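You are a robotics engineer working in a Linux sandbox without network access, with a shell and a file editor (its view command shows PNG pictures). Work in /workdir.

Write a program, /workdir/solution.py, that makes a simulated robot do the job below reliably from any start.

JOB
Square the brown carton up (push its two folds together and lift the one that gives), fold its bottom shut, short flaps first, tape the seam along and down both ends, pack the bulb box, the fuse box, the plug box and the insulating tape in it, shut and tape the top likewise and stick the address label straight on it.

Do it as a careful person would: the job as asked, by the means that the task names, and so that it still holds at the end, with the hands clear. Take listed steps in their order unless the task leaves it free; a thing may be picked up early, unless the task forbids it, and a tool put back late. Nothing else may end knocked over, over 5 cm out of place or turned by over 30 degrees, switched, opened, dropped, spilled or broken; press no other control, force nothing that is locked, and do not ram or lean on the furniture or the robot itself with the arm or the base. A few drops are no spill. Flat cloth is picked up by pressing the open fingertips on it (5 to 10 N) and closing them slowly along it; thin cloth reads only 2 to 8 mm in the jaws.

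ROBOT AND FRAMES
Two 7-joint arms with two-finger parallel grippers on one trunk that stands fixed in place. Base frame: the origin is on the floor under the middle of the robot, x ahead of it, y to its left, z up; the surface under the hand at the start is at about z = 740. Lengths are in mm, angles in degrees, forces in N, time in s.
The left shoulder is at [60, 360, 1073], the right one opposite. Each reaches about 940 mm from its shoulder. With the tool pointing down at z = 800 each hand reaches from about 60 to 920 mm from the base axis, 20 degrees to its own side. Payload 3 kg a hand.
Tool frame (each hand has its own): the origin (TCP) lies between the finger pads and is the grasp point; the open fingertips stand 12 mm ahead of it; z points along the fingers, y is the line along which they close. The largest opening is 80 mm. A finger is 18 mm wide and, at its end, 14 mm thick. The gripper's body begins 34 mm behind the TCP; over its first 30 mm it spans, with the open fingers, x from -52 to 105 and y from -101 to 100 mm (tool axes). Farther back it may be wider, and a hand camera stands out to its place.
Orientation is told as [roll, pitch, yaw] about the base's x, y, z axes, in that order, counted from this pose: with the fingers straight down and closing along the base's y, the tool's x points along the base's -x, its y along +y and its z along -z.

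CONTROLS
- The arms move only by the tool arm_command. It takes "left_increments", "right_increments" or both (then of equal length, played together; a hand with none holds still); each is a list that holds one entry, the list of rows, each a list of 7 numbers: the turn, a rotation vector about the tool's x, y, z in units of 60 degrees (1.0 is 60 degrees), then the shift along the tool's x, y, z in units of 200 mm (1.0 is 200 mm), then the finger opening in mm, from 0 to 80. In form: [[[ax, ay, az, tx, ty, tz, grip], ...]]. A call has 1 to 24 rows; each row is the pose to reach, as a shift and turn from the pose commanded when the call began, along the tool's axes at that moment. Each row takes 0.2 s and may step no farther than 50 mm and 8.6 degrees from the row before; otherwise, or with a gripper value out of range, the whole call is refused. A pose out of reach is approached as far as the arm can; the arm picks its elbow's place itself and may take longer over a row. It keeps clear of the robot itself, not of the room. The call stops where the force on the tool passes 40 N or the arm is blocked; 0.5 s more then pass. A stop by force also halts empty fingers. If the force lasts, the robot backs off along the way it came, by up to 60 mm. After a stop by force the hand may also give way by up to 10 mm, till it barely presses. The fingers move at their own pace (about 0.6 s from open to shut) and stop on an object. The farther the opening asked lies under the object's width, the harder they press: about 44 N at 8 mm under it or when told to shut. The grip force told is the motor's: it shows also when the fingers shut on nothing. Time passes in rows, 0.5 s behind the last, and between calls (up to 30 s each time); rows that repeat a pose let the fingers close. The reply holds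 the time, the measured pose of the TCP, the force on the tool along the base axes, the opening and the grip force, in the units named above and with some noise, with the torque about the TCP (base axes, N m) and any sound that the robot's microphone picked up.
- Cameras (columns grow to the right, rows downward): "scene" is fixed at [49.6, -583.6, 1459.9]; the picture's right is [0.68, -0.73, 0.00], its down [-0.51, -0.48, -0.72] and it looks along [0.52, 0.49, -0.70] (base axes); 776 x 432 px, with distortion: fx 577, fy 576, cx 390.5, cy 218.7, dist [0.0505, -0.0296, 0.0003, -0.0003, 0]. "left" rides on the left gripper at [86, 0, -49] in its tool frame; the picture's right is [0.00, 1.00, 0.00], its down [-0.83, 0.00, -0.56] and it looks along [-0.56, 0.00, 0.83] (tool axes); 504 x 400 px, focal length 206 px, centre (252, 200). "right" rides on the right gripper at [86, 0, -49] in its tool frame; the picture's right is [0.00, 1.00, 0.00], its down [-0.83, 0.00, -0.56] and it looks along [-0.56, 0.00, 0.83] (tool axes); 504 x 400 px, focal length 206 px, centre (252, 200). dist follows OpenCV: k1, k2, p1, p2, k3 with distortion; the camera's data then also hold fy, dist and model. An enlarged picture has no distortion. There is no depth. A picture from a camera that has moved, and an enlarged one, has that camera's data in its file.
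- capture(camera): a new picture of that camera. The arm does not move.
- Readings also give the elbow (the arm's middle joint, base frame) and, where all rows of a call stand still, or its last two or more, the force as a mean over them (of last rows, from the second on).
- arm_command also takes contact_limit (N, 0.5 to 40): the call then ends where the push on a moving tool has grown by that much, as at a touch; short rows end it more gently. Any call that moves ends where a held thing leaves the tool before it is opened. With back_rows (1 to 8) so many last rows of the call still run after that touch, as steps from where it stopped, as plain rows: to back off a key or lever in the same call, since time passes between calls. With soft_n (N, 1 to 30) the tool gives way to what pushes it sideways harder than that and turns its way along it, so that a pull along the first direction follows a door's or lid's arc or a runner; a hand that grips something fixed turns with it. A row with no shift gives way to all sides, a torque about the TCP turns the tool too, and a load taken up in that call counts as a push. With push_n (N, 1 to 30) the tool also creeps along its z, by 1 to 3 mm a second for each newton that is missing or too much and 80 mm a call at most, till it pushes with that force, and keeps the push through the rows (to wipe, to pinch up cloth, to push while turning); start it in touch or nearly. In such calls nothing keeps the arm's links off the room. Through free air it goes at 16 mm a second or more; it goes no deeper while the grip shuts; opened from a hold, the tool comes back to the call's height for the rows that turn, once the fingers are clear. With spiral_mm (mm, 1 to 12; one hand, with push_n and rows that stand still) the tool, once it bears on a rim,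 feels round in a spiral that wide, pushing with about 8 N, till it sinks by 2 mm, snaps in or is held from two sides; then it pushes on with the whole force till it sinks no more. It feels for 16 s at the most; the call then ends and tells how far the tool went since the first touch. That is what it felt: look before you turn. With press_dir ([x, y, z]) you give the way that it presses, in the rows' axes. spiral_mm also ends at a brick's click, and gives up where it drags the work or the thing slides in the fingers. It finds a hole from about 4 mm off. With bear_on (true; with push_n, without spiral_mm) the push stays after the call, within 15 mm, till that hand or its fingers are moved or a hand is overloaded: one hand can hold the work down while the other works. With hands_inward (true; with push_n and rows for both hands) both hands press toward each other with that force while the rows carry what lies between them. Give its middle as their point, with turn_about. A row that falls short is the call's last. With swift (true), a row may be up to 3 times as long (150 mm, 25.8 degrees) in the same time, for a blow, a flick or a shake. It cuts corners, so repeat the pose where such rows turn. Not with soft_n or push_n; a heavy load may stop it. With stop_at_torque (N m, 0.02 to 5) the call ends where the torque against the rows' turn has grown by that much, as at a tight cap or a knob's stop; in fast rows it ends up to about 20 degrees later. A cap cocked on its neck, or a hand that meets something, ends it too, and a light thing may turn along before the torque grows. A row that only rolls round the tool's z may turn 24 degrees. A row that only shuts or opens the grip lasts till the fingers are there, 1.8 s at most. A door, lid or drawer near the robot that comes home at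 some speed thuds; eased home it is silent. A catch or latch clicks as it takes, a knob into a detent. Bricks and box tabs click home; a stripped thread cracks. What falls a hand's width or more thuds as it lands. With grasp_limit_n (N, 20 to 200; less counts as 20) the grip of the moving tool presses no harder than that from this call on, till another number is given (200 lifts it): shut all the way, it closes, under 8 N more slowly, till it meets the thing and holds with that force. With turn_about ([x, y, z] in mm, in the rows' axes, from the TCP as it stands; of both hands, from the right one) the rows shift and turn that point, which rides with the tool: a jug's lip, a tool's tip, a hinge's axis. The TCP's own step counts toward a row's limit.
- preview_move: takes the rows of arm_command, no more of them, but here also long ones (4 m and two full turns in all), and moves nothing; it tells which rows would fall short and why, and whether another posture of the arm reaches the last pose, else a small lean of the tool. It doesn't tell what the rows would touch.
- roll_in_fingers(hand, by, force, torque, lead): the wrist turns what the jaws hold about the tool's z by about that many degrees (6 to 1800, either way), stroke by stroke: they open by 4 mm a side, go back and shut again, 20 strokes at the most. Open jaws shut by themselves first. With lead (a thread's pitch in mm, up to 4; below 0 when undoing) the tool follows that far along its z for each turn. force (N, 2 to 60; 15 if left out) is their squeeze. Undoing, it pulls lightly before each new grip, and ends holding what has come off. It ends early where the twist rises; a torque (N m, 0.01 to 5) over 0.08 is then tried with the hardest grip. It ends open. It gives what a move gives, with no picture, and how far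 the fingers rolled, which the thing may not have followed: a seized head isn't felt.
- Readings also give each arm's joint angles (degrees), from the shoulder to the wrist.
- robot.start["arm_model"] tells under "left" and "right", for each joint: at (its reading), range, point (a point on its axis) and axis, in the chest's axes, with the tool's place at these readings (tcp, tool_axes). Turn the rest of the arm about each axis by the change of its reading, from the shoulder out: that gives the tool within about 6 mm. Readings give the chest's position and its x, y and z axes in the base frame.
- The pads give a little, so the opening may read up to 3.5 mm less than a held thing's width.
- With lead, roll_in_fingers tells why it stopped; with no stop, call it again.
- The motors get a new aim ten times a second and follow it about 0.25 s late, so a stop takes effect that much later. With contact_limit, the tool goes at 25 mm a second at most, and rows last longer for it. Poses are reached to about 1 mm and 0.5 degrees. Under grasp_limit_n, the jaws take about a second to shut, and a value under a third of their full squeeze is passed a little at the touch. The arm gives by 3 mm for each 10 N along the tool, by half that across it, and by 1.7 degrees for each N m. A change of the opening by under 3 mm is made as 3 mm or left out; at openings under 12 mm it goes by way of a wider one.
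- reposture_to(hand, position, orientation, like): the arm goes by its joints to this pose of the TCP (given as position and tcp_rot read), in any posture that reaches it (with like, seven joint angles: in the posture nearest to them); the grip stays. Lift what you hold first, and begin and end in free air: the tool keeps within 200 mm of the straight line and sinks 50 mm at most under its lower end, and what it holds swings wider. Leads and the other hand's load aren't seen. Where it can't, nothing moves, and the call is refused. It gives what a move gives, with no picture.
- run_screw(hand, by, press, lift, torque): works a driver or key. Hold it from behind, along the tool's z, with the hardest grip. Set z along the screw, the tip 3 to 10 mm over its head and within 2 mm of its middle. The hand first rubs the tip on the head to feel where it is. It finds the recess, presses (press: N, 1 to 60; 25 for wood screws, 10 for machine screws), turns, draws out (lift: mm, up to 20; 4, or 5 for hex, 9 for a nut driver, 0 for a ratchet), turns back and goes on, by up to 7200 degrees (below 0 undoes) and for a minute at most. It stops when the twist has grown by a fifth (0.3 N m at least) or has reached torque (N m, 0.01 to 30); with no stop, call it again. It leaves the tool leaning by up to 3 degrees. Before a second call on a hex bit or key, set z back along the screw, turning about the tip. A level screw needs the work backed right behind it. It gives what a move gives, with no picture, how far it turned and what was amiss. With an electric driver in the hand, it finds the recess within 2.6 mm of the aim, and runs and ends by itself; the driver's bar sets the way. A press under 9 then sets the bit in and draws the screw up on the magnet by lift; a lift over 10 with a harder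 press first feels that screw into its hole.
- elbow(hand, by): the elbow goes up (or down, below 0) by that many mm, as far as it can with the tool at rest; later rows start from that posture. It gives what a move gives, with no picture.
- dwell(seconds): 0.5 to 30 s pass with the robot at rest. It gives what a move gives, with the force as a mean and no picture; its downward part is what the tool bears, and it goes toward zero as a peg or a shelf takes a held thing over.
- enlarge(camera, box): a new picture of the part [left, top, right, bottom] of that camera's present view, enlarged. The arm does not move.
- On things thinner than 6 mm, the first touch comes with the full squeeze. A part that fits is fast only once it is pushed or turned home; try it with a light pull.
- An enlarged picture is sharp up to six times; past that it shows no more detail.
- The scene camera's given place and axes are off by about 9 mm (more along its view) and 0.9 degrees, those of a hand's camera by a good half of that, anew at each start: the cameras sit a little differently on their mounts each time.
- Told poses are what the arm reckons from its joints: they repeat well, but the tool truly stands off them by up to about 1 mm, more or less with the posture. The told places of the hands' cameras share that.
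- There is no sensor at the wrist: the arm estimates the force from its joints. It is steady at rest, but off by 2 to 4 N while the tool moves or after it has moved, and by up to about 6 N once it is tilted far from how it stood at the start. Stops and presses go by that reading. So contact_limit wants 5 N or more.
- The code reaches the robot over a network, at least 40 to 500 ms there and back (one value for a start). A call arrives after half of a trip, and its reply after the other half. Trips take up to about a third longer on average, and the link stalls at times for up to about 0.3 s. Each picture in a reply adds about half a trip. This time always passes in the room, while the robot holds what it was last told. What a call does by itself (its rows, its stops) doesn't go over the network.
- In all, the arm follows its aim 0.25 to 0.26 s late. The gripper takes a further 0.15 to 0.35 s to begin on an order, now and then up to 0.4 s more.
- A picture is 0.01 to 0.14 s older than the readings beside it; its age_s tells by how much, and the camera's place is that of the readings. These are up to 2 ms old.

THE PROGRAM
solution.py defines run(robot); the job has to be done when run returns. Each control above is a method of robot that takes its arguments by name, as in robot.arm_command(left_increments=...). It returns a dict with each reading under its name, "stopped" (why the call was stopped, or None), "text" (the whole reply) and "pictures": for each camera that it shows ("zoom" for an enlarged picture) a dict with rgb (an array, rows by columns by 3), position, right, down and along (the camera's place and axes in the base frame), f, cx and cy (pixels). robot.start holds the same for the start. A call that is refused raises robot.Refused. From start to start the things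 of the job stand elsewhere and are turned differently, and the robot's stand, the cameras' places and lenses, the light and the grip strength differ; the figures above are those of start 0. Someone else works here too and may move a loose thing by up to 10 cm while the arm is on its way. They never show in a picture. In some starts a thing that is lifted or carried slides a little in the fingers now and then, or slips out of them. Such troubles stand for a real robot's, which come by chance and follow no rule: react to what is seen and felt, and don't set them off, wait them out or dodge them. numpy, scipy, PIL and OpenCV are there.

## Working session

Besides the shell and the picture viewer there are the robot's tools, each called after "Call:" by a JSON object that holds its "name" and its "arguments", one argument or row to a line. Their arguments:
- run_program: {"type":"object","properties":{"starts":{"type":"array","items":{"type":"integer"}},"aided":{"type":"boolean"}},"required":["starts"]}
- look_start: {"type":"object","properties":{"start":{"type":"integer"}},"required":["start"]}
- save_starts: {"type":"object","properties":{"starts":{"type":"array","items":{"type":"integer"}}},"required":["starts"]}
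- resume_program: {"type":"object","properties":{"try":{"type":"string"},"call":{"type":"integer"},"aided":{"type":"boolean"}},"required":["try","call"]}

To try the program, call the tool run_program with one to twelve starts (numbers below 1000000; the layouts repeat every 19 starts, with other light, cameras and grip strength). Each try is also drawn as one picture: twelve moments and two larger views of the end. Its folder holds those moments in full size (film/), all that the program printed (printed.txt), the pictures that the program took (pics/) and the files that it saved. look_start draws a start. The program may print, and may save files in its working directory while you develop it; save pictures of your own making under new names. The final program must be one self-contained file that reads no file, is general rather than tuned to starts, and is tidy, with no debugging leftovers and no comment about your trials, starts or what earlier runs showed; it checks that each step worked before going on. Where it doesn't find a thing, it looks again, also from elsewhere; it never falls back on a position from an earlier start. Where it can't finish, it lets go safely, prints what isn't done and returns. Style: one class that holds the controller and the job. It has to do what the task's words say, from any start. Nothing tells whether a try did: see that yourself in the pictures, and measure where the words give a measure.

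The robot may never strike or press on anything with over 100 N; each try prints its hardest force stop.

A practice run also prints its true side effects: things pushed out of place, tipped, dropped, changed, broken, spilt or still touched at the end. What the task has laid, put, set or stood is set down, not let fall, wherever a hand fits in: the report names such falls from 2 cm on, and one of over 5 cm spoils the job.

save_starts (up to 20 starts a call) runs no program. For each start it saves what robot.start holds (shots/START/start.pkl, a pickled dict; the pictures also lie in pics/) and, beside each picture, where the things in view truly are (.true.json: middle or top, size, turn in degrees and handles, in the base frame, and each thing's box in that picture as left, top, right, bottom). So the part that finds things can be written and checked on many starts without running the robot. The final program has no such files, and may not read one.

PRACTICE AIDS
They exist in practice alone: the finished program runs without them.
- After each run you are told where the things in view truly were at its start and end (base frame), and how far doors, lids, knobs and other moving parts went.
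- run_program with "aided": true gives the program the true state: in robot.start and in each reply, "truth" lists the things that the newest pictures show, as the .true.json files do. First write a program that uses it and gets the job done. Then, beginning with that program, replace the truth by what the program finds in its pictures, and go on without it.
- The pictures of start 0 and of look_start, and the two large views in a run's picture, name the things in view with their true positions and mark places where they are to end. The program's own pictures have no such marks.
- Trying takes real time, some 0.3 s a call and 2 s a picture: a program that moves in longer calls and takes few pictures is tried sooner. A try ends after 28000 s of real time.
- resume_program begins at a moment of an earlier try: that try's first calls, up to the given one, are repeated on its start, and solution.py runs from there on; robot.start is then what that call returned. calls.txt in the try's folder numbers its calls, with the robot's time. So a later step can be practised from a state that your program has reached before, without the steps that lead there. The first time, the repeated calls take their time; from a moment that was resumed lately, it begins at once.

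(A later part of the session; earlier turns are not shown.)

```bash
cd /workdir && sed -n 451,885p src/d_job.py
```

```text
            self.grip('right', 56, grasp_limit_n=200)
            self.put_down('right', 'tape gun', home)
            self.rise()
            self.find_again('tape gun')

        home = self.places['tape gun'] if self.gun_home is None else self.gun_home
        flip = min((0, 180), key=lambda flip: sum(self.cost_of(legs, ('tape gun', 'carton'))
                                                  for legs in (raising(flip), laying(flip))))
        self.stage(raising(flip), ('tape gun', 'carton'))
        self.find_near('right', 'tape gun')
        *approach, down, up = raising(flip)
        self.play(approach)
        self.move(**down, options={'contact_limit': 12})
        self.grip('right', 0, grasp_limit_n=20)
        if abs(self.opening('right') - HANDLE) > 5:
            self.retrace()
            return self.find_again('tape gun')
        self.pick_up('right', 'tape gun', lay_down)
        self.loads['right'] = np.array([(0, 0, 70, 40), (0, 0, 165, 85), (0, 0, 245, 55)])
        self.play([up])
        lay_down()

    def see_gun(self):
        """Measures with the left camera how the hanging gun lies in the jaws.  False if it isn't seen."""
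        position, axes = self.pose('right')

        def build(seat):
            return moved(held_gun_shape(seat), position, axes), None

        ahead = np.degrees(np.arctan2(axes[1, 1], axes[0, 1]))
        self.face(position - 40 * UP, (300, 360), ahead + vec(-30, -15, 0), (0, 15, 30), ['left'],
                  right=[self.aim['right']])
        views = [self.look('left', build(self.seat)[0], 40)]
        fits = [self.fit(views, build, self.seat + (slid, 0, turned), (12, 5, 8), (), (14, 9, 5, 3))
                for slid in (0, -15) for turned in (0, -10, 10)]
        seat, seen, good = max(fits, key=lambda fit: fit[2].sum())
        if good.sum() < 0.4 * (seen.sum() + 10):
            return False
        self.hold_gun(seat)
        return True

    def return_gun(self):
        def over(*rows):
            return [self.over_gun(self.gun_home, *row) for row in rows]

        self.stage([{'right': over((220, 0), (100, 0))}])
        self.play([{'right': over((45, 0))}])
        self.move(right=over((0, 0)), step=4, hold=2, options={'contact_limit': 12})
        self.grip('right', 34)
        self.put_down('right', 'tape gun', self.gun_home)
        self.play([{'right': [shifted(self.aim['right'], -8 * heading(self.gun_home[2]), 44)], 'step': 4},
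                   {'right': over((150, 44, 14)), 'step': 20}])
        if self.find_near('right', 'tape gun') > 25:
            self.find_again('tape gun')
        self.gun_home = None

    def press_tail(self, pose_of, heights):
        """Rolls tape onto an end wall.  At each height the hand pries on till the tape is heard to unroll, or
        till something else than the jaws gives way.  Gives the last pry."""
        pry, shut = 0, self.opening('right')
        for height in heights:
            rips = self.rips
            for pry in np.arange(pry, 21, 1.5):
                self.play([{'right': [pose_of(height, pry)], 'step': 4, 'hold': 2}])
                if self.rips > rips or pry - 2.9 * (self.opening('right') - shut) > 6.5:
                    break
        return pry

    def stroke(self):
        """Draws one length of tape.  The roller feels for the carton's top and for its near end."""
        frame = self.frame_of(False)

        def gun(*row):
            return pose_at(self.rolling(*row), frame)

        def go(part, **felt):
            self.play(at_place(self.taping(**felt)[part], frame))

        self.stage(at_place(self.whole_stroke(), frame))
        self.see_gun()
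        self.stage(at_place(self.whole_stroke(), frame))
        go('to far end')
        self.press_tail(lambda z, pry: gun(ROLLER_OUT, z, -6, pry), (-44, -27, -8))
        go('to top')
        rips, levels = self.rips, np.arange(21, 2, -1.5)
        level = levels[self.feel('right', [gun(96, z, -11) for z in levels], lambda force, _: force[2] > 8.5)]
        go('tacking', level=level)
        if self.rips == rips:
            raise RuntimeError('the tape does not stick')
        go('along', level=level)
        rips, walls = self.rips, np.arange(-9, 16, 1.5) - ROLLER_OUT
        near = walls[self.feel('right', [gun(x, -7, -72) for x in walls], lambda force, parted: (
            self.rips > rips or parted > 0.5 or force @ heading(frame[2]) < -8))]
        pry = self.press_tail(lambda z, pry: gun(near, z - min(pry, 6), -72, -pry), (-7, -25, -43)[self.rips > rips:])
        go('away', near=near, pry=pry)

    def tape_seen(self, end):
        """Whether tape covers one half of the seam, and on how many of three spots down that end it lies."""
        frame = self.frame_of(False) + (0, 0, 90 - 90 * end)
        origin, axes = vec(frame[0], frame[1], self.top()), yawed(frame[2])
        wall = HALF_LENGTH + CARD
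        corner = origin + axes @ vec(wall, 0, -10)
        hand = self.face(corner, (230, 280), frame[2] + 180 + vec(-60, -30, 0, 30, 60), (45, 55))
        view = self.look(hand, [solid(corner, ORIGIN)], 110)

        def taped(x, z):
            """Whether the colour changes at one edge of the band at least."""
            points = np.array([[(x, y + dy, z + dz) for dy in range(-3, 4) for dz in (-2, 0, 2)]
                               for y in (-34, -14, 14, 34)])
            colours = np.median(self.sample(view['chroma'], self.project(view, origin + points @ axes.T), np.nan), 1)
            return (np.linalg.norm(colours[[1, 2]] - colours[[0, 3]], axis=1) > 0.17).any()

        return sum(taped(x, 0) for x in range(15, 101, 17)) > 3, sum(taped(wall, z) for z in (-13, -30, -48))

    def taped(self):
        """Whether tape lies along the seam and down both ends.  After a second stroke, shorter tails will do."""
        self.see_carton({'flaps': SHUT})
        seams, tails = zip(*map(self.tape_seen, (1, -1)))
        if not any(seams):
            self.see_carton({'flaps': SPRUNG})
        return all(seams) and min(tails) >= (3 if self.strokes < 2 else 2)

    def tape(self):
        """Draws a length of tape, unless one has been drawn that is yet to be looked at."""
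        if self.strokes == self.strokes_seen:
            self.take_gun()
            self.stroke()
            self.strokes += 1
            self.return_gun()
        done = self.taped()
        self.strokes_seen = self.strokes
        return done

    def fetch_gun(self):
        """Takes the gun back to its place if it has been left elsewhere."""
        if self.gun_home is not None:
            self.take_gun()
            self.return_gun()
        return True

    # ------------------------------------------------------------------ packing

    def packing_costs(self, places):
        """How well the goods can be brought to a carton at each of the places."""
        puts = {hand: np.min([self.rate([{hand: [(vec(0, 10 * k, z), yawed(-90 * k) @ FINGERS_DOWN @ about(LEFT, 18), 60)
                                                  for z in (990, 800)]}], places)[0] for k in (-1, 1)], 0)
                for hand in HANDS}
        costs = 0
        for name in GOODS:
            x, y, _ = self.places[name]
            spots = [(x, y, yaw) for yaw in range(0, 360, 45)]
            picks = {hand: np.sort(self.rate([{hand: [(UP * z, FINGERS_DOWN, 60) for z in (980, 790)]}], spots,
                                             but=list(self.things))[0])[2] for hand in HANDS}
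            costs += np.minimum(np.min([picks[hand] + puts[hand] for hand in HANDS], 0), 30) / 2
            costs += penalty(np.linalg.norm(places[:, :2] - (x, y), axis=1), 260, 120) / 2
        return costs

    def inside_costs(self, points):
        """How tight the open carton is for sets of points that come down into it.  The long flaps give."""
        frame = self.frame_of(False)
        _, aside, above = np.abs((points - vec(*frame[:2], 0)) @ yawed(frame[2])).T
        beyond, above = aside - HALF_WIDTH, above - self.top()
        least, most = (np.maximum(-beyond, above * sin(angle) - beyond * cos(angle)).min(0) for angle in (50, 78))
        return penalty(most, 10, 2) + 0.25 * np.maximum(3 - least, 0)

    def transfers(self, name, source, spot, yaws, longest=100):
        """Ways to take one of the goods from a place and set it on a spot, with the hand at one of the yaws
        there: (cost, hand, grasp, release, the thing's place after it), the best first."""
        size, round_, inside = self.lies[name], name == 'insulating tape', spot[2] > TABLE
        others = self.obstacles(name, 'carton') + [solid((0, 0, TABLE - 56), (2000, 2000, 50))]
        carton = placed(self.shape_of('carton'), self.places['carton'])
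        ways = []
        for turn in range(0, 360, 30 if round_ else 90):
            length, width = size[:2] if turn % 180 == 0 else size[1::-1]
            if width > 70 or length > longest:
                continue
            opening = min(80, width + 20)
            reach = 0 if round_ else length / 2 - 12
            holds = list(itertools.product(range(0, 31, 5), np.unique(np.linspace(-reach, reach, 7)), (-4, 1)))

            def poses(point, yaw):
                return [(point + max(size[2] + rise, 18) * UP - offset * heading(yaw),
                         yawed(yaw) @ FINGERS_DOWN @ about(LEFT, pitch), opening) for pitch, offset, rise in holds]

            def tightness(some, within):
                points = np.array([position + hand_points(opening) @ axes.T for position, axes, _ in some])
                if within:
                    return penalty(gaps(points, others).min(1), 9, 2) + self.inside_costs(points)
                rooms = gaps(points + UP * np.arange(0, 71, 14)[:, None, None, None], others + carton)
                return penalty(rooms.min((0, 2)), 9, 2)

            grasps = poses(vec(source[0], source[1], TABLE), source[2] + turn)
            taking = tightness(grasps, False) + np.abs(holds - vec(0, 0, -4)) @ (0.02, 0.05, 0.6) + 0.04 * width
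            for yaw in yaws * bool(taking.min() < NO_GO):
                releases = poses(spot, yaw)
                costs = taking + tightness(releases, inside)
                best = costs.argmin()
                for hand in HANDS * bool(costs[best] < NO_GO):
                    reaching = sum(self.cost_of([{hand: [self.over(pose), pose]}], self.small_things())
                                   for pose in (grasps[best], releases[best]))
                    ways.append((costs[best] + reaching, hand, grasps[best], releases[best], vec(*spot[:2], yaw - turn)))
        return sorted((way for way in ways if way[0] < NO_GO), key=lambda way: way[0])

    @staticmethod
    def small_things():
        return (*GOODS, 'carton', 'label')

    @staticmethod
    def over(pose):
        return shifted(pose, UP * (975 - pose[0][2]))

    def packings(self, name, source):
        aside, under, longest = SLOTS[name]
        frame = self.frame_of(False)
        spot = frame * (1, 1, 0) + aside * heading(frame[2] + 90) + (TABLE + CARD + (self.lies[under][2] if under else 0)) * UP
        return self.transfers(name, source, spot, [frame[2] - 90, frame[2] + 90], longest)

    def next_transfer(self, name):
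        """The way into the carton, or to a free spot from where there is one.  Also gives which of the two."""
        source = self.places[name]
        direct = self.packings(name, source)
        if direct and direct[0][0] < 28:
            return direct[0], True
        frame = self.frame_of(False)
        spots = np.array([(x, y, TABLE) for x in np.arange(self.desk + 55, 700, 25) for y in np.arange(-200, 300, 25)])
        costs = (penalty(gaps(spots + 10 * UP, self.obstacles(name)), 110, 50)
                 + 0.01 * np.linalg.norm(spots[:, :2] - (450, frame[1] + 200), axis=1))
        best = (direct[0][0], direct[0], True) if direct else (2 * NO_GO, None, False)
        for _ in range(5):
            spot = spots[costs.argmin()]
            costs[np.linalg.norm(spots - spot, axis=1) < 60] += NO_GO
            for way in self.transfers(name, source, spot, [-90, -45, 0, 45, 90])[:6]:
                onward = self.packings(name, way[4])
                if onward and way[0] + onward[0][0] + 8 < best[0]:
                    best = (way[0] + onward[0][0] + 8, way, False)
            if best[0] < 30:
                break
        if best[1] is None:
            raise RuntimeError('cannot take the ' + name)
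        return best[1:]

    def take(self, name, hand, grasp):
        """Looks at one of the goods from close by and lifts it.  False if it has to be tried anew."""
        self.stage([{hand: [self.over(grasp), grasp]}], self.small_things())
        self.play([{hand: [shifted(grasp, 110 * UP)]}])
        before = self.places[name]
        if self.find_near(hand, name) < 6:
            turn = yawed(self.places[name][2] - before[2])
            grasp = self.places[name] * (1, 1, 0) + turn @ (grasp[0] - before * (1, 1, 0)), turn @ grasp[1], grasp[2]
            self.play([{hand: [shifted(grasp, 35 * UP)]}])
            if self.move(step=8, options={'contact_limit': 9}, **{hand: [grasp]}):
                self.grip(hand, 0, grasp_limit_n=20)
                if min(abs(self.opening(hand) - side) for side in self.lies[name][:2]) < 5:
                    self.pick_up(hand, name, functools.partial(self.set_down, name, hand, grasp, self.places[name]))
                    self.loads[hand] = np.array([(0, 0, 10, 55)])
                    self.play([{hand: [shifted(self.over(grasp), 0, 0)]}])
                    return True
        self.retrace()
        self.find_again(name)
        return False

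    def set_down(self, name, hand, release, place):
        """Lowers one of the goods till it bears on something.  It must not stand out of the carton."""
        self.stage([{hand: [shifted(self.over(release), 0, 0), shifted(release, 0, 0)]}], self.small_things())
        self.play([{hand: [shifted(release, 150 * UP, 0)]}])
        self.move(step=8, hold=2, options={'contact_limit': 14}, **{hand: [shifted(release, UP, 0)]})
        if not self.holds(hand) or self.aim[hand][0][2] > release[0][2] + 15:
            raise RuntimeError('the ' + name + ' does not go down')
        opening = min(self.opening(hand) + 16, 80)
        self.grip(hand, opening, grasp_limit_n=200)
        self.put_down(hand, name, place)
        self.play([{hand: [shifted(self.over(release), 0, opening)], 'step': 20}])

    def pack(self, name):
        for _ in range(4):
            if name in self.packed:
                break
            (_, hand, grasp, release, place), inside = self.next_transfer(name)
            if self.take(name, hand, grasp):
                self.set_down(name, hand, release, place)
                if inside:
                    del self.things[name]
                    if not self.find_inside([self.look(hand)], name):
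                        self.find_again(name)
        return name in self.packed

    # ------------------------------------------------------------------ the label

    @staticmethod
    def label_pose(edge, flip, x, z, pitch, opening):
        """Fingers one over the other, their tips so far beyond and above the label's near edge."""
        axes = axes_from(vec(cos(pitch), 0, -sin(pitch)), flip * vec(sin(pitch), 0, cos(pitch)))
        return touching(edge + vec(x, 0, z), axes, vec(0, 0, 12), opening)

    def label_taking(self, hand, flip):
        def tips(*rows):
            return [self.label_pose(vec(-57, 0, LABEL_LEVEL), flip, x, z, 38, opening) for x, z, opening in rows]

        return [{hand: tips((-50, 110, 30), (-35, 3, 30)), 'step': 15}, {hand: tips((14, 0, 30)), 'step': 5, 'hold': 1},
                {hand: tips((19, 12, 30)), 'step': 4}, {hand: tips((19, 13, 0)), 'hold': 6},
                {hand: tips((21, 28, 0), (27, 38, 0), (29, 51, 0), (35, 62, 0)), 'step': 4},
                {hand: tips((35, 150, 0)), 'step': 8}]

    def label_laying(self, hand, flip):
        def tips(*rows):
            return [self.label_pose(vec(-57, LABEL_ASIDE, self.top()), flip, *row) for row in rows]

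        return [{hand: tips((48, 150, 38, 0), (48, 80, 38, 0)), 'step': 6, 'hold': 1},
                {hand: tips((47, 72, 38, 0), (36, 62, 38, 0), (30, 50, 40, 0), (28, 38, 42, 0), (26, 28, 46, 0),
                            (26, 20, 50, 0)), 'step': 3, 'hold': 1},
                {hand: tips((26, 20, 50, 12)), 'hold': 3}, {hand: tips((0, 45, 50, 12)), 'step': 3},
                {hand: tips((-30, 110, 50, 12)), 'step': 10}]

    def label_pressing(self, hand, flip):
        """Both fingertips on each third of the label."""
        def tips(x, z):
            return touching(vec(x, LABEL_ASIDE, self.top() + z), yawed(90 - 90 * flip) @ FINGERS_DOWN, 12 * UP, 24)

        return [{hand: [tips(x, z) for z in heights]} for x in (-42, 0, 42) for heights in ((25, 6), (-6,), (25,))]

    def label_seen(self):
        """The label's place on the carton, from the carton's own; None if it isn't seen there."""
        frame = self.frame_of(False)
        hand = self.face(vec(*frame[:2], self.top()), (260, 320), range(-60, 61, 30), (75, 85))
        view = self.look(hand, self.things['carton'], 20)
        shape = [solid((0, 0, self.top() - TABLE), (57, 38, 0.2), colour='white')]
        _, place = self.locate([view], shape, frame, 90, 45, 10)
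        return None if place is None else (place - frame) @ yawed(frame[2])

    def label(self):
        if self.label_seen() is None:
            hand = self.face(vec(*self.places['label'][:2], LABEL_LEVEL), (220, 280), range(-60, 61, 30), (65, 80))
            if self.find_near(hand, 'label') > 10:
                self.find_again('label')
            self.lay_label()
        place = self.label_seen()
        if place is None:
            return False
        frame = self.frame_of(False)
        frame += yawed(frame[2]) @ (place - LABEL_ASIDE * LEFT)
        legs = min((at_place(self.label_pressing(hand, flip), frame) for hand in HANDS for flip in (1, -1)),
                   key=self.cost_of)
        hand, = legs[0]
        self.stage(legs)
        for near, down, up in zip(legs[::3], legs[1::3], legs[2::3]):
            self.play([dict(near, hold=2)])
            self.feel(hand, rows_between(self.aim, down, 1.5, 1)[hand], lambda force, _: force[2] > 9)
            self.play([up])
        self.rise()
        if abs(place[2]) > 5:
            print(f'The label sits {abs(place[2]):.0f} degrees askew.')
        return True

    def lay_label(self):
        frame = self.frame_of(False)
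        hand, flip = min(itertools.product(HANDS, (1, -1)), key=lambda way: (
            self.rate(self.label_taking(*way), [self.places['label']], 60, but=['label'])[0][0]
            + self.rate(self.label_laying(*way), [frame], 60)[0][0]))
        self.perform(at_place(self.label_taking(hand, flip), self.places['label']), ('label', 'carton'))
        self.held = (hand, 'label', None)
        self.loads[hand] = np.array([(0, -flip * 30, 45, 55)])
        self.stage(at_place(self.label_laying(hand, flip), frame))
        self.see_label(hand, flip)
        self.perform(at_place(self.label_laying(hand, flip), frame))
        self.held, self.loads[hand] = None, NO_LOAD

    def see_label(self, hand, flip):
        pass

    # ------------------------------------------------------------------ the job

    def pick_up(self, hand, name, put_back):
        self.held = (hand, name, put_back)
        del self.things[name]

    def put_down(self, hand, name, place):
        self.held, self.loads[hand], self.trail = None, NO_LOAD, []
        self.note(name, place)

    def holds(self, hand):
        return self.opening(hand) > 10 and self.now[hand + '_grip_force'] > 5

    def let_go(self):
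        """Takes the hands off the work, puts back what they hold, and finds what they have dropped."""
        self.now = self.robot.dwell(seconds=1)
        self.rise()
        if self.held:
            hand, name, put_back = self.held
            if self.holds(hand):
                put_back()
            else:
                self.grip(hand, 80, grasp_limit_n=200)
                self.held, self.loads[hand] = None, NO_LOAD
                if name != 'label':
                    self.places[name] = vec(*self.aim[hand][0][:2], 0)
                    self.find_again(name)
        if self.desk:
            self.see_carton()

    def attempt(self, step):
        """Runs a step and tells whether it has worked."""
        for action in (step, self.let_go, self.let_go):
            try:
                return bool(action())
            except (RuntimeError, self.robot.Refused) as trouble:
                print(f'Trouble: {trouble}')
        return False

    def steps(self):
        def shutting(end):
            return [(f'folding the short {end} flaps', self.fold_short), (f'folding the long {end} flaps', self.fold_long),
                    (f'taping the {end}', self.tape)]

        return [('finding the things', self.survey), ('squaring the carton', self.square_up),
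                ('standing it up', self.stand_up), *shutting('bottom'), ('tipping it on end', self.tip_on_end),
                ('tipping it upright', self.tip_upright), ('spreading the flaps', self.spread_flaps),
                *[(f'packing the {name}', functools.partial(self.pack, name)) for name in GOODS],
                ('raising the flaps', self.raise_flaps), *shutting('top'), ('sticking the label on', self.label),
                ('clearing the hands', self.clear)]

    def clear(self):
        self.stage([])
        return True

    def run(self):
        steps = self.steps()
        for number, (_, step) in enumerate(steps):
            if not any(self.attempt(step) for _ in range(4)):
                print('Not done: ' + ', '.join(name for name, _ in steps[number:-1]) + '.')
                self.attempt(self.clear)
                return


def run(robot):
    Packer(robot).run()
```

```bash
cd /workdir && cat src/dev.py; cat dry2.py; cat dr.sh; nproc
```

```text
# ======================= development only =======================
import os, pickle, base64, time, traceback, re
np.set_printoptions(linewidth=250, suppress=True, precision=1)
class Logged:
    def __init__(s, robot):
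        s._r = robot; s.start = robot.start; s.Refused = robot.Refused; s.f = open('log.txt', 'w'); s.n = CFG.get('call', 0); s.truth = {}
        s._t(robot.start)
    def _t(s, r):
        t = r.get('truth')
        if t:
            for x in (t['things'] if isinstance(t, dict) else t): s.truth[x['name'].replace('brown carton ', '')] = dict(x, n=s.n)
    def note(s, *a): print('#', re.sub(r' +', ' ', ' '.join(map(str, a))).replace('[ ', '[').replace('. ', ' ').replace('.]', ']'), file=s.f, flush=True)
    def __getattr__(s, name):
        fn = getattr(s._r, name)
        def call(**kw):
            s.n += 1
            try: r = fn(**kw)
            except Exception as e:
                print(s.n, name, 'EXC', e, file=s.f, flush=True); raise
            s._t(r)
            hs = [h for h in HANDS if h + '_increments' in kw or kw.get('hand') == h] or (HANDS if name == 'dwell' else [])
            o = {k: v for k, v in kw.items() if 'incr' not in k and k not in ('position', 'orientation', 'like', 'hand', 'box')}
            line = f"{s.n} {name[:7]} t{r.get('time') or 0:.0f} {o or ''} {'STOP ' + r['stopped'] if r.get('stopped') else ''}"
            I = lambda v: [int(round(x)) for x in v]
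            for h in hs: line += f" |{h[0]} {I(r[h+'_position'])} {I(r[h+'_tcp_rot'])} F{I(r[h+'_force'])} T{r[h+'_torque']} w{r[h+'_gripper_width']} g{r[h+'_grip_force']:.0f} q{I(r[h+'_joint angles'])}".replace(', ', ' ')
            extra = [l for l in r['text'].split('\n') if l and not l.startswith(('time', 'left_', 'right_', 'chest', 'left joints', 'right joints', 'truth', 'stops so far'))]
            if extra and name not in ('capture', 'enlarge'): line += ' >>' + ' / '.join(extra)[:300]
            print(line, file=s.f, flush=True)
            return r
        return call
STATE = ('aim', 'loads', 'mounts', 'things', 'places', 'desk', 'stance', 'skew', 'flaps', 'lens', 'chains', 'layout', 'lies', 'packed')
class Dev(Packer):
    def __init__(s, robot):
        s.L = Logged(robot); s.log = s.L.note; s.saved = []
        if 'state' in CFG:
            st = pickle.loads(base64.b64decode(CFG['state'])); s.chain_of = lambda start, h: st['chains'][h]
            s.L.start = dict(CFG['start'], pictures=st['lens'])
            Packer.__init__(s, s.L); s.__dict__.update(st)
        else:
            Packer.__init__(s, s.L); s.layout = None
    def true_place(s, name):
        t = s.L.truth.get({'tape gun': 'red tape gun', 'label': 'address label', 'leaflet': 'carton leaflet', 'carton': 'brown carton'}.get(name, name))
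        if not t: return None
        c, yaw = vec(*t['centre']), t['yaw']
        if name == 'tape gun': c = c - 55 * heading(yaw) - 18 * heading(yaw + 90)
        if name == 'label': yaw += 90
        if name == 'leaflet': yaw += 90; c = c - 96 * heading(yaw)
        if name == 'carton':
            b = s.L.truth.get('back wall')
            if not b or b['n'] != t['n']: return None
            c = (c + b['centre']) / 2
        return vec(c[0], c[1], yaw)
    def error(s, name):
        t = s.true_place(name)
        if t is None: return vec(0, 0, 0)
        e = s.places[name] - t; e[2] = wrap(e[2], 180) * (name != 'insulating tape'); return e
    def angles_now(s):
        T = {k: v for k, v in s.L.truth.items() if v['n'] >= s.L.n - 1 and 'now' in v}
        side = 'bottom' if s.stance == 'inverted' else 'top'
        g = lambda k: '%.0f' % T[k]['now'] if k in T else '-'
        c = s.L.truth.get('brown carton', {})
        return 'W' + '/'.join(g(k + ' wall') for k in ('left', 'back', 'right')) + ' F' + '/'.join(g(f'{k} {side} flap') for k in ('front', 'right', 'back', 'left')) + f" z{c.get('centre', [0] * 3)[2]} tilt{c.get('tilt')}"
    def peek(s, tag='', camera='right'):
        s.L.capture(camera=camera); s.log('peek', tag, s.angles_now())
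    def look(s, hand, *a, **k):
        v = Packer.look(s, hand, *a, **k); v['n'] = s.L.n; return v
    def keep(s, tag, views, **extra):
        pickle.dump(dict(extra, views=[{k: (x.astype(np.uint8) if k == 'rgb' else x) for k, x in v.items() if k not in ('chroma', 'likeness')} for v in views],
                         state={k: getattr(s, k) for k in STATE}, truth=s.L.truth), open(f'v{s.L.n:03d}_{tag}.pkl', 'wb'))
    def survey(s):
        Packer.survey(s)
        t = s.L.truth.get('red tape gun')
        if t: s.layout = min(GUNS, key=lambda k: np.abs(vec(*GUNS[k]) - t['centre'][:2]).sum())
        s.log('survey layout', s.layout, 'desk', s.desk, *[f'{n}{s.error(n)}' for n in s.places if np.abs(s.error(n)).max() > 2.5])
        return True
    def measure_carton(s, views, *a, **g):
        s.keep('carton', views, args=a, guess=g); r = Packer.measure_carton(s, views, *a, **g); s.q.append('%s%.2f' % (g['stance'][:2], r[0])); return r
    def see_carton(s, *o):
        s.q = []; before = (o[0] if o else {}).get('place', s.places['carton'])
        try: Packer.see_carton(s, *o)
        finally: s.log('carton', s.stance, s.places['carton'], 'moved', s.places['carton'] - before, 'err', s.error('carton'), 'skew %.1f' % s.skew, s.flaps.round(), *s.q, s.angles_now())
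    def locate(s, views, *a, **k):
        r = Packer.locate(s, views, *a, **k); s.quality = r[0]; s.last_views = views; return r
    def find_near(s, hand, name, *a, **k):
        r = Packer.find_near(s, hand, name, *a, **k); s.log('near', name, '%.1f' % r, s.places[name], 'err', s.error(name), 'q%.2f' % s.quality)
        if r > 10: s.keep('near', s.last_views, name=name)
        return r
    def find_again(s, name):
        s.log('again', name)
        try: Packer.find_again(s, name)
        finally: s.keep('again', getattr(s, 'last_views', []), name=name); s.log('again', name, s.places[name], s.lies.get(name), 'err', s.error(name), 'packed' * (name in s.packed))
    def find_inside(s, views, name):
        s.keep('inside', views, name=name); r = Packer.find_inside(s, views, name); t = s.L.truth.get(name)
        s.log('inside', name, r, (vec(*t['centre']) - s.places['carton'] * (1, 1, 0)) @ yawed(s.places['carton'][2]) if t else '', t and t['n'] == s.L.n); return r
    def keeping(s, tag, fn, *a, **extra):
        look = s.look
        def keep(*b):
            v = look(*b); s.keep(tag, [v], **extra); return v
        s.look = keep
        try: return fn(s, *a)
        finally: del s.look
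    def see_gun(s):
        r = s.keeping('gun', Packer.see_gun, pose=s.pose('right'), seat=s.seat)
        t = s.L.truth.get('red tape gun'); p, a = s.pose('right'); tr = None
        if t and t['n'] == s.L.n:
            c, h = (vec(*t['centre']) - p) @ a, (vec(*t['handles'][0]) - p) @ a
            piv = np.degrees(np.arctan2(c[2] - h[2], h[0] - c[0])); o = c - about(LEFT, piv) @ vec(-55, 18, 0); tr = vec(o[0], o[2], piv)
        s.log('gun', r, s.seat, 'true', tr, 'g%.0f' % s.now['right_grip_force']); return r
    def tape_seen(s, end):
        r = s.keeping('tape', Packer.tape_seen, end, end=end); s.log('tape', end, r[0], r[1]); return r
    def label_seen(s):
        r = s.keeping('label', Packer.label_seen); t = s.true_place('label'); f = s.frame_of(False)
        s.log('label', r, 'true', None if t is None else (t - f) @ yawed(f[2]), s.L.truth.get('address label', {}).get('centre')); return r
    def see_label(s, hand, flip):
        p, a = s.pose(hand); other = HANDS[hand == 'left']; vs = [s.look(hand)]
        try:
            s.face(p + 30 * a[:, 2] - 20 * UP, (220, 280), s.frame_of(False)[2] + vec(100, 120, 140) * SIDE[hand], (30, 45), [other], **{hand: [s.aim[hand]]})
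            vs.append(s.look(other, [solid(p + 30 * a[:, 2] - 20 * UP, ORIGIN)], 100))
        except RuntimeError as e: s.log('no view', e)
        s.keep('held', vs, pose=(p, a), flip=flip, hand=hand)
    def press_tail(s, *a):
        n = s.rips; r = Packer.press_tail(s, *a); s.log('tail pry', r, 'rips', s.rips - n, 'w', s.opening('right')); return r
    def feel(s, hand, *a):
        r = Packer.feel(s, hand, *a); s.log('felt', r, 'w', s.opening(hand)); return r
    def station(s, *a, **k):
        p = Packer.station(s, *a, **k); s.log('station', p); return p
    def retrace(s): s.log('RETRACE'); Packer.retrace(s)
    def let_go(s):
        s.log('LETGO', s.held and s.held[:2])
        try: Packer.let_go(s)
        except Exception as e: s.log('FAIL', repr(e)[:150], '/'.join(f'{f.name}:{f.lineno}' for f in traceback.extract_tb(e.__traceback__)[1:])); raise
    def steps(s):
        def wrapped(i, name, step):
            def go():
                if not os.path.exists(f'state{i}.pkl'):
                    pickle.dump((s.L.n, {k: v for k, v in s.__dict__.items() if k not in ('robot', 'L', 'log', 'now', 'saved', 'chain_of', 'last_views', 'trail') and not callable(v)}), open(f'state{i}.pkl', 'wb'))
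                s.log('PHASE', i, name)
                try: r = step()
                except Exception as e:
                    s.log('FAIL', repr(e)[:150], '/'.join(f'{f.name}:{f.lineno}' for f in traceback.extract_tb(e.__traceback__)[1:])); raise
                if not r: s.log('NOT OK')
                return r
            return name, go
        a, b = CFG.get('first', 0), CFG.get('last', 99)
        return [wrapped(i, *x) if i <= b else wrapped(i, x[0], lambda: True) for i, x in enumerate(Packer.steps(s)) if a <= i <= b + 1]
def run(robot):
    if 'many' in CFG:
        r = CFG['start'] = dict(robot.start, **robot.dwell(seconds=0.5))
        CFG.update(min(CFG['many'], key=lambda c: np.abs(np.r_[r['left_position'], r['right_position']] - c['key']).sum())); CFG['call'] += 1
    try: globals().get('Exp', Dev)(robot).run()
    except Exception as e: print('CRASH', repr(e)[:200], '/'.join(f'{f.name}:{f.lineno}' for f in traceback.extract_tb(e.__traceback__)[-3:]))
"""kinematic dry run of the real program on true layouts: python3 dry2.py 'starts' [v]"""
import sys,time,json,pickle,traceback,os
os.environ['OMP_NUM_THREADS']=os.environ['OPENBLAS_NUM_THREADS']='1'
exec(''.join(open('src/'+f+'.py').read() for f in('a_head','b_motion','c_vision','c2_find','d_job')))
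np.set_printoptions(linewidth=200,suppress=True,precision=0)
X=json.load(open('truth19.json')); VERB='v' in sys.argv
LEAF={3:(897,-205,-90),4:(897,-200,-88),10:(947,-255,-90),13:(985,-205,-88)}
def true_places(s):
    T=X[str(s)]; t=T['brown carton']; c=vec(*t['centre'])+75*heading(t['yaw']); o={'carton':vec(c[0],c[1],t['yaw'])}
    for n in GOODS: o[n]=vec(*T[n]['centre'][:2],T[n]['yaw'])
    t=T['red tape gun']; c=vec(*t['centre'])-55*heading(t['yaw'])-18*heading(t['yaw']+90); o['tape gun']=vec(c[0],c[1],t['yaw'])
    t=T['address label']; o['label']=vec(*t['centre'][:2],t['yaw']+90)
    x,y,a=LEAF[s] if s in LEAF else (*T['carton leaflet']['centre'][:2],T['carton leaflet']['yaw'])
    c=vec(x,y,0)-96*heading(a+90); o['leaflet']=vec(c[0],c[1],a+90)
    return o,T.get('box file',{'centre':[1013]})['centre'][0]-813+267
class Fake:
    class Refused(Exception): pass
    def __init__(s,st): s.start=st; s.r=dict(st,text='',stopped=None); s.n=0; s.t=0; s.bad=[]
    def put(s,h,q,p,R):
        s.r=dict(s.r); s.r.update({h+'_joint angles':list(q),h+'_position':list(p),h+'_tcp_rot':list(roll_pitch_yaw(R@FINGERS_DOWN))})
    def arm_command(s,**k):
        s.n+=1; P=s.P
        for h in HANDS:
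            if h+'_increments' not in k: continue
            rows=k[h+'_increments'][0]; p0,R0,_=P.aim[h]; q=vec(*s.r[h+'_joint angles'])[None]; lo,hi=P.chains[h]['range']; m=99; e=0; pp,RR=p0,R0
            for a in rows:
                a=vec(*a); p=p0+R0@a[3:6]*200; R=R0@Rotation.from_rotvec(np.radians(a[:3]*60)).as_matrix()
                assert np.linalg.norm(p-pp)<50 and angle_between(R,RR)<8.6; pp,RR=p,R
                for _ in range(3): q,off=P.toward(h,q,p[None],R[None])
                m=min(m,np.minimum(q-lo,hi-q).min()); e=max(e,off[0])
            s.put(h,q[0],p,R); s.r[h+'_gripper_width']=max(a[6],s.held.get(h,0)) 
            if m<2 or e>5: s.bad.append((s.n,h,round(m),round(e)))
        s.t+=len(rows)*.2+.8; return s.r
    held={}
    def reposture_to(s,hand,position,orientation,like):
        s.n+=1; s.t+=1.6; s.put(hand,like,position,Rotation.from_euler('xyz',orientation,degrees=True).as_matrix()@FINGERS_DOWN); return s.r
    def dwell(s,seconds): s.n+=1; s.t+=seconds; return s.r
class Dry(Packer):
    def look(s,*a): return None
    def find_things(s,views):
        for n,p in s.true.items(): s.note(n,p)
        return []
    def calibrate(s,*a): pass
    def desk_edge(s,v): return s.edge
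    def find_near(s,*a): return 0
    def find_inside(s,v,n): s.packed[n]=None; return True
    def measure_carton(s,v,r,t,**g): return 1,g
    def holds(s,h): return True
    def feel(s,h,p,f): s.play([{h:[p[3]]}]); return 3
    def fit(s,v,b,st,*a): return s.seat,np.ones(3)*99,np.ones(3)*99
    def sample(s,*a): raise StopIteration
    def project(s,*a): return None
    def tape_seen(s,e):
        try: Packer.tape_seen(s,e)
        except (TypeError,StopIteration): return True,3
    def locate(s,v,sh,f,*a): return (1,f+yawed(f[2])@vec(0,36,0)) if getattr(s,'laid',0) else (0,None)
    def lay_label(s): Packer.lay_label(s); s.laid=1
    def take_gun(s):
        s.robot.held={'right':22}; Packer.take_gun(s); s.robot.held={}
    def station(s,*a,**k):
        p=Packer.station(s,*a,**k); s.out.append(f"{p}"); return p
    def next_transfer(s,n):
        w,i=Packer.next_transfer(s,n); R=w[2][1]; s.out.append(f"{w[1][0]}{w[0]:.0f}"+('' if i else f'>{w[4]}')); return w,i
    def take(s,n,h,g):
        s.robot.held={h:s.lies[n][1]}; r=Packer.take(s,n,h,g); return r
    def set_down(s,*a): Packer.set_down(s,*a); s.robot.held={}
    def dragging(s,a,b): s.out.append(f'drag{b-a}'); return Packer.dragging(s,a,b)
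    def rate(s,legs,places,tries=16,from_here=False,but=('carton',)):
        r=Packer.rate(s,legs,places,tries,from_here,but)
        if from_here and r[0][0]>15: s.out.append(f"!{sys._getframe(2).f_code.co_name}/{sys._getframe(3).f_code.co_name}{r[0][0]:.0f}")
        return r
def dry(s):
    F=Fake(pickle.load(open(f'shots/{s}/start.pkl','rb'))); P=F.P=Dry(F); P.true,P.edge=true_places(s); P.out=[]; t=time.time()
    first=int(os.environ.get('FIRST',0))
    if first: st,F.r=pickle.load(open(f'dry/{s}_{first}.pkl','rb')); P.__dict__.update(st); P.now=F.r
    for i,(name,step) in list(enumerate(P.steps()))[first:int(os.environ.get('LAST',99))+1]:
        pickle.dump(({k:v for k,v in P.__dict__.items() if k not in('robot','out','now')},{k:v for k,v in F.r.items() if k!='pictures'}),open(f'dry/{s}_{i}.pkl','wb'))
        t1=time.time(); P.out.append(f'|{i}')
        try: step() or P.out.append('NOTOK')
        except RuntimeError as e:
            P.out.append('FAIL '+str(e)+' @'+'/'.join(f.name for f in traceback.extract_tb(e.__traceback__)[1:])); break
        if VERB: P.out.append('(%.0fs)'%(time.time()-t1))
    print(s,' '.join(P.out).replace('. ',' ').replace('.]',']').replace('  ',' ').replace('  ',' '),f'calls {F.n} t{F.t:.0f} cpu{time.time()-t:.0f}',F.bad[:5],flush=True); return P
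if __name__=='__main__':
    for s in eval(sys.argv[1]): dry(s)
#!/bin/bash
# dr.sh 'list' : dry run on two cpus
python3 dry2.py "list($1)[::2]" > d0.txt 2>&1 & python3 dry2.py "list($1)[1::2]" > d1.txt 2>&1; wait; cat d0.txt d1.txt | grep -v -i -e gimbal -e as_euler | sort -n -s -k1,1 | cut -c1-${2:-330}
2
```

```bash
cd /workdir && ls runs | tail -30 | tr '\n' ' '; grep -a -h '^# label' runs/07*/log.txt | cut -c1-150; cat dryall.txt | cut -c1-420; cat x5.py | head -40
```

```text
062_start2 062_start8 063_start1 063_start15 063_start8 064_start1 064_start15 064_start2 064_start8 065_start1 066_start1 067_start1 068_start1 069_start1 070_start1 071_start1 072_start1 072_start15 072_start2 072_start5 072_start6 072_start8 073_start6 074_start0 074_start1 074_start15 074_start2 074_start3 074_start8 075_start8 # label None true [238.2 220.2 -29.4] [658.0, 125.0, 815.0]
# label [7.4 37.3 -0.1] true [6 36.6 -0.4] [546.0, -149.0, 846.0]
0 |0 |1 [ 512 -237 0] drag[ -5 -11 26] [ 512 -237 0] |2 [ 407 -213 20] |3 |4 [ 464 -213 40] |5 |6 [ 512 -333 0] |7 [ 567 -237 0] |8 |9 r3 |10 r4 |11 r7 |12 r8 |13 |14 [ 557 -213 0] |15 [ 554 -165 30] |16 |17 |18 calls 497 t1021 cpu123 []
1 |0 |1 [ 437 -279 0] drag[-46 -24 0] [ 437 -279 0] |2 [ 422 -207 10] |3 |4 [ 464 -279 30] |5 |6 [ 482 -375 0] |7 [ 582 -303 0] |8 |9 r4 |10 r4 |11 r8 |12 r5 |13 |14 [ 557 -255 0] |15 [ 524 -231 30] |16 |17 |18 calls 505 t1034 cpu133 []
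2 |0 |1 [ 551 -173 37] |2 [ 407 -186 10] |3 |4 [ 464 -210 40] |5 |6 [ 542 -282 0] |7 [ 597 -186 0] |8 |9 r5 |10 r5 |11 r15 |12 r6 |13 |14 [ 597 -186 0] |15 [ 584 -114 30] |16 |17 |18 calls 502 t1029 cpu107 []
3 |0 |1 [ 502 -229 0] drag[-31 -24 0] [ 502 -229 0] |2 [ 457 -157 10] |3 |4 [ 484 -181 40] |5 |6 [ 517 -301 0] |7 [ 587 -229 0] |8 |9 r4 |10 r5 |11 r8 |12 r6 |13 |14 [ 577 -205 0] |15 [ 544 -181 30] |16 |17 |18 calls 492 t1013 cpu107 []
4 |0 |1 [ 487 -227 -10] drag[-20 11 -28] [ 487 -227 -10] |2 [ 457 -155 10] |3 |4 [ 484 -179 40] |5 |6 [ 517 -299 0] |7 [ 587 -227 0] |8 |9 r6 |10 r4 |11 r7 |12 l14>[ 422 0 -315] r4 |13 |14 [ 577 -203 0] |15 [ 544 -179 30] |16 |17 |18 calls 511 t1051 cpu130 []
5 |0 |1 [ 490 -242 20] |2 [ 457 -177 20] |3 |4 [ 529 -225 30] |5 |6 [ 547 -249 30] |7 [ 587 -201 0] |8 |9 r4 |10 r5 |11 r7 |12 r6 |13 |14 [ 577 -177 0] |15 [ 529 -225 30] |16 |17 |18 calls 491 t1010 cpu95 []
6 |0 |1 [ 447 -186 0] drag[ 65 -21 4] [ 447 -186 0] |2 [ 372 -258 20] |3 |4 [ 489 -258 30] |5 |6 [ 492 -306 0] |7 [ 532 -258 0] |8 |9 r5 |10 r5 |11 r7 |12 r7 |13 |14 [ 522 -162 0] |15 [ 504 -234 30] |16 |17 |18 calls 495 t1019 cpu119 []
7 |0 |1 [ 477 -133 0] drag[ 78 47 -11] [ 477 -133 0] |2 [ 357 -157 10] |3 |4 [ 399 -157 50] |5 |6 FAIL no room on the desk @tip_on_end/station/station calls 219 t445 cpu47 [(202, 'right', 10, 16), (206, 'right', -13, 2)]
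8 |0 |1 [ 502 -228 0] drag[-36 -5 -13] [ 502 -228 0] |2 [ 457 -156 10] |3 |4 [ 484 -180 40] |5 |6 [ 532 -300 0] |7 [ 572 -228 0] |8 |9 r4 |10 r5 |11 l4>[ 422 0 -180] r6 |12 r5 |13 |14 [ 562 -204 0] |15 [ 559 -156 30] |16 |17 |18 calls 504 t1037 cpu93 []
9 |0 |1 [ 461 -178 0] !work/square_up21 |2 [ 372 -225 20] |3 |4 [ 474 -201 40] |5 |6 [ 522 -249 30] |7 [ 547 -225 0] |8 |9 r5 |10 r4 |11 l6>[422 25 -90] r6 |12 FAIL cannot take the insulating tape @pack/next_transfer/next_transfer calls 307 t631 cpu83 []
10 |0 |1 [ 552 -255 0] drag[-46 -10 11] [ 552 -255 0] |2 [ 507 -183 10] |3 |4 [ 549 -207 30] |5 |6 [ 552 -207 0] |7 [ 592 -207 0] |8 |9 r10 |10 r5 |11 r8 |12 r15 |13 |14 [ 582 -183 0] |15 [ 549 -159 30] |16 |17 |18 calls 480 t995 cpu90 []
11 |0 |1 [ 587 -251 10] drag[ 9 15 6] [ 587 -251 10] !work/square_up15 |2 [ 407 -179 10] |3 |4 [ 449 -299 30] |5 |6 [ 542 -251 30] |7 [ 567 -299 0] |8 |9 r5 |10 r5 |11 l5>[ 372 -75 -270] r5 |12 r5 |13 |14 [ 542 -251 0] |15 [ 509 -251 30] |16 |17 |18 calls 529 t1077 cpu99 []
12 |0 |1 [ 447 -224 0] drag[41 38 14] [ 447 -224 0] |2 [ 402 -224 10] |3 |4 [ 474 -200 40] |5 |6 [ 507 -368 0] |7 [ 562 -296 0] |8 |9 r3 |10 r5 |11 r6 |12 r10 |13 |14 [ 552 -248 10] |15 [ 549 -200 30] |16 |17 |18 calls 498 t1023 cpu86 []
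13 |0 |1 [ 572 -232 20] drag[-48 -3 21] [ 572 -232 20] |2 [ 542 -160 10] |3 |4 [ 584 -232 20] |5 |6 [ 572 -184 0] |7 [ 597 -160 0] |8 |9 r8 |10 r7 |11 r16 |12 FAIL cannot take the insulating tape @pack/next_transfer/next_transfer calls 289 t599 cpu56 []
14 |0 |1 [ 507 -105 20] drag[ 14 -47 33] [ 507 -105 20] drag[ 21 -28 26] [ 507 -105 20] drag[ 26 -29 29] [ 507 -105 20] drag[ 2 16 25] [ 507 -105 20] |2 [ 372 -177 10] |3 |4 [ 459 -201 40] |5 |6 [ 522 -249 0] |7 [ 547 -153 0] |8 |9 r4 |10 r6 |11 l15 |12 r6 |13 |14 [ 537 -129 0] |15 [ 534 -201 30] |16 |17 |18 calls 545 t1103 cpu225 [(225, 'right', 12, 14), (229, 'right', -16, 12), (482, 'right', 12, 14), (486, 'right'
15 |0 |1 [ 417 -277 10] drag[-19 -22 3] [ 417 -277 10] |2 [ 372 -325 20] |3 |4 [ 459 -277 30] |5 |6 [ 522 -325 20] |7 [ 547 -349 -10] |8 |9 r4 |10 r4 |11 r11 |12 r5 |13 |14 [ 477 -301 0] |15 [ 519 -253 30] |16 |17 |18 calls 520 t1057 cpu89 []
16 |0 |1 [ 497 -231 20] drag[29 -8 26] [ 497 -231 20] |2 [ 422 -183 10] |3 |4 [ 464 -207 40] |5 |6 [ 482 -375 0] |7 [ 582 -303 0] |8 |9 r4 |10 r4 |11 r15 |12 r5 |13 |14 [ 557 -255 0] |15 [ 524 -231 30] |16 |17 |18 calls 512 t1046 cpu83 []
17 |0 |1 [ 462 -229 20] drag[ 29 -24 20] [ 462 -229 20] |2 [ 372 -301 10] |3 |4 [ 459 -205 40] |5 |6 [ 507 -349 0] |7 [ 547 -253 0] |8 |9 r3 |10 r4 |11 r12 |12 r13 |13 |14 [ 537 -229 0] |15 [ 534 -205 30] |16 |17 |18 calls 499 t1025 cpu77 []
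18 |0 |1 [ 477 -179 0] drag[78 10 5] [ 477 -179 0] |2 [ 387 -227 20] |3 |4 [ 474 -203 40] |5 |6 [ 522 -227 30] |7 [ 547 -203 0] |8 |9 r4 |10 r5 |11 r9 |12 r5 |13 |14 [ 537 -203 10] |15 [ 534 -203 30] |16 |17 |18 calls 521 t1060 cpu67 []
class Exp(Dev):
    def run(s):
        s.aim={h:(*s.pose(h),80) for h in HANDS}
        start=s.frame_of(False); out=[]
        for x,y,a in itertools.product((410,450,490),(-130,-200,-270),(0,20,40)):
            legs=s.tipping(start,vec(x,y,a),0)[2:]
            arg={}
            for h in HANDS:
                o,f,_=s.aim[h]; path=[p for l in legs for p in l[h]]
                arg[h+'_increments']=[[[*(np.degrees(Rotation.from_matrix(f.T@ax).as_rotvec())/60).tolist(),*((p-o)@f/200).tolist(),80.] for p,ax,_ in path]]
            r=s.L._r.preview_move(**arg); out.append(((x,y,a),r['text'],arg,s.angles('left'),s.angles('right'),s.aim))
        pickle.dump(out,open('prev.pkl','wb')); print(out[0][1][:600])
```

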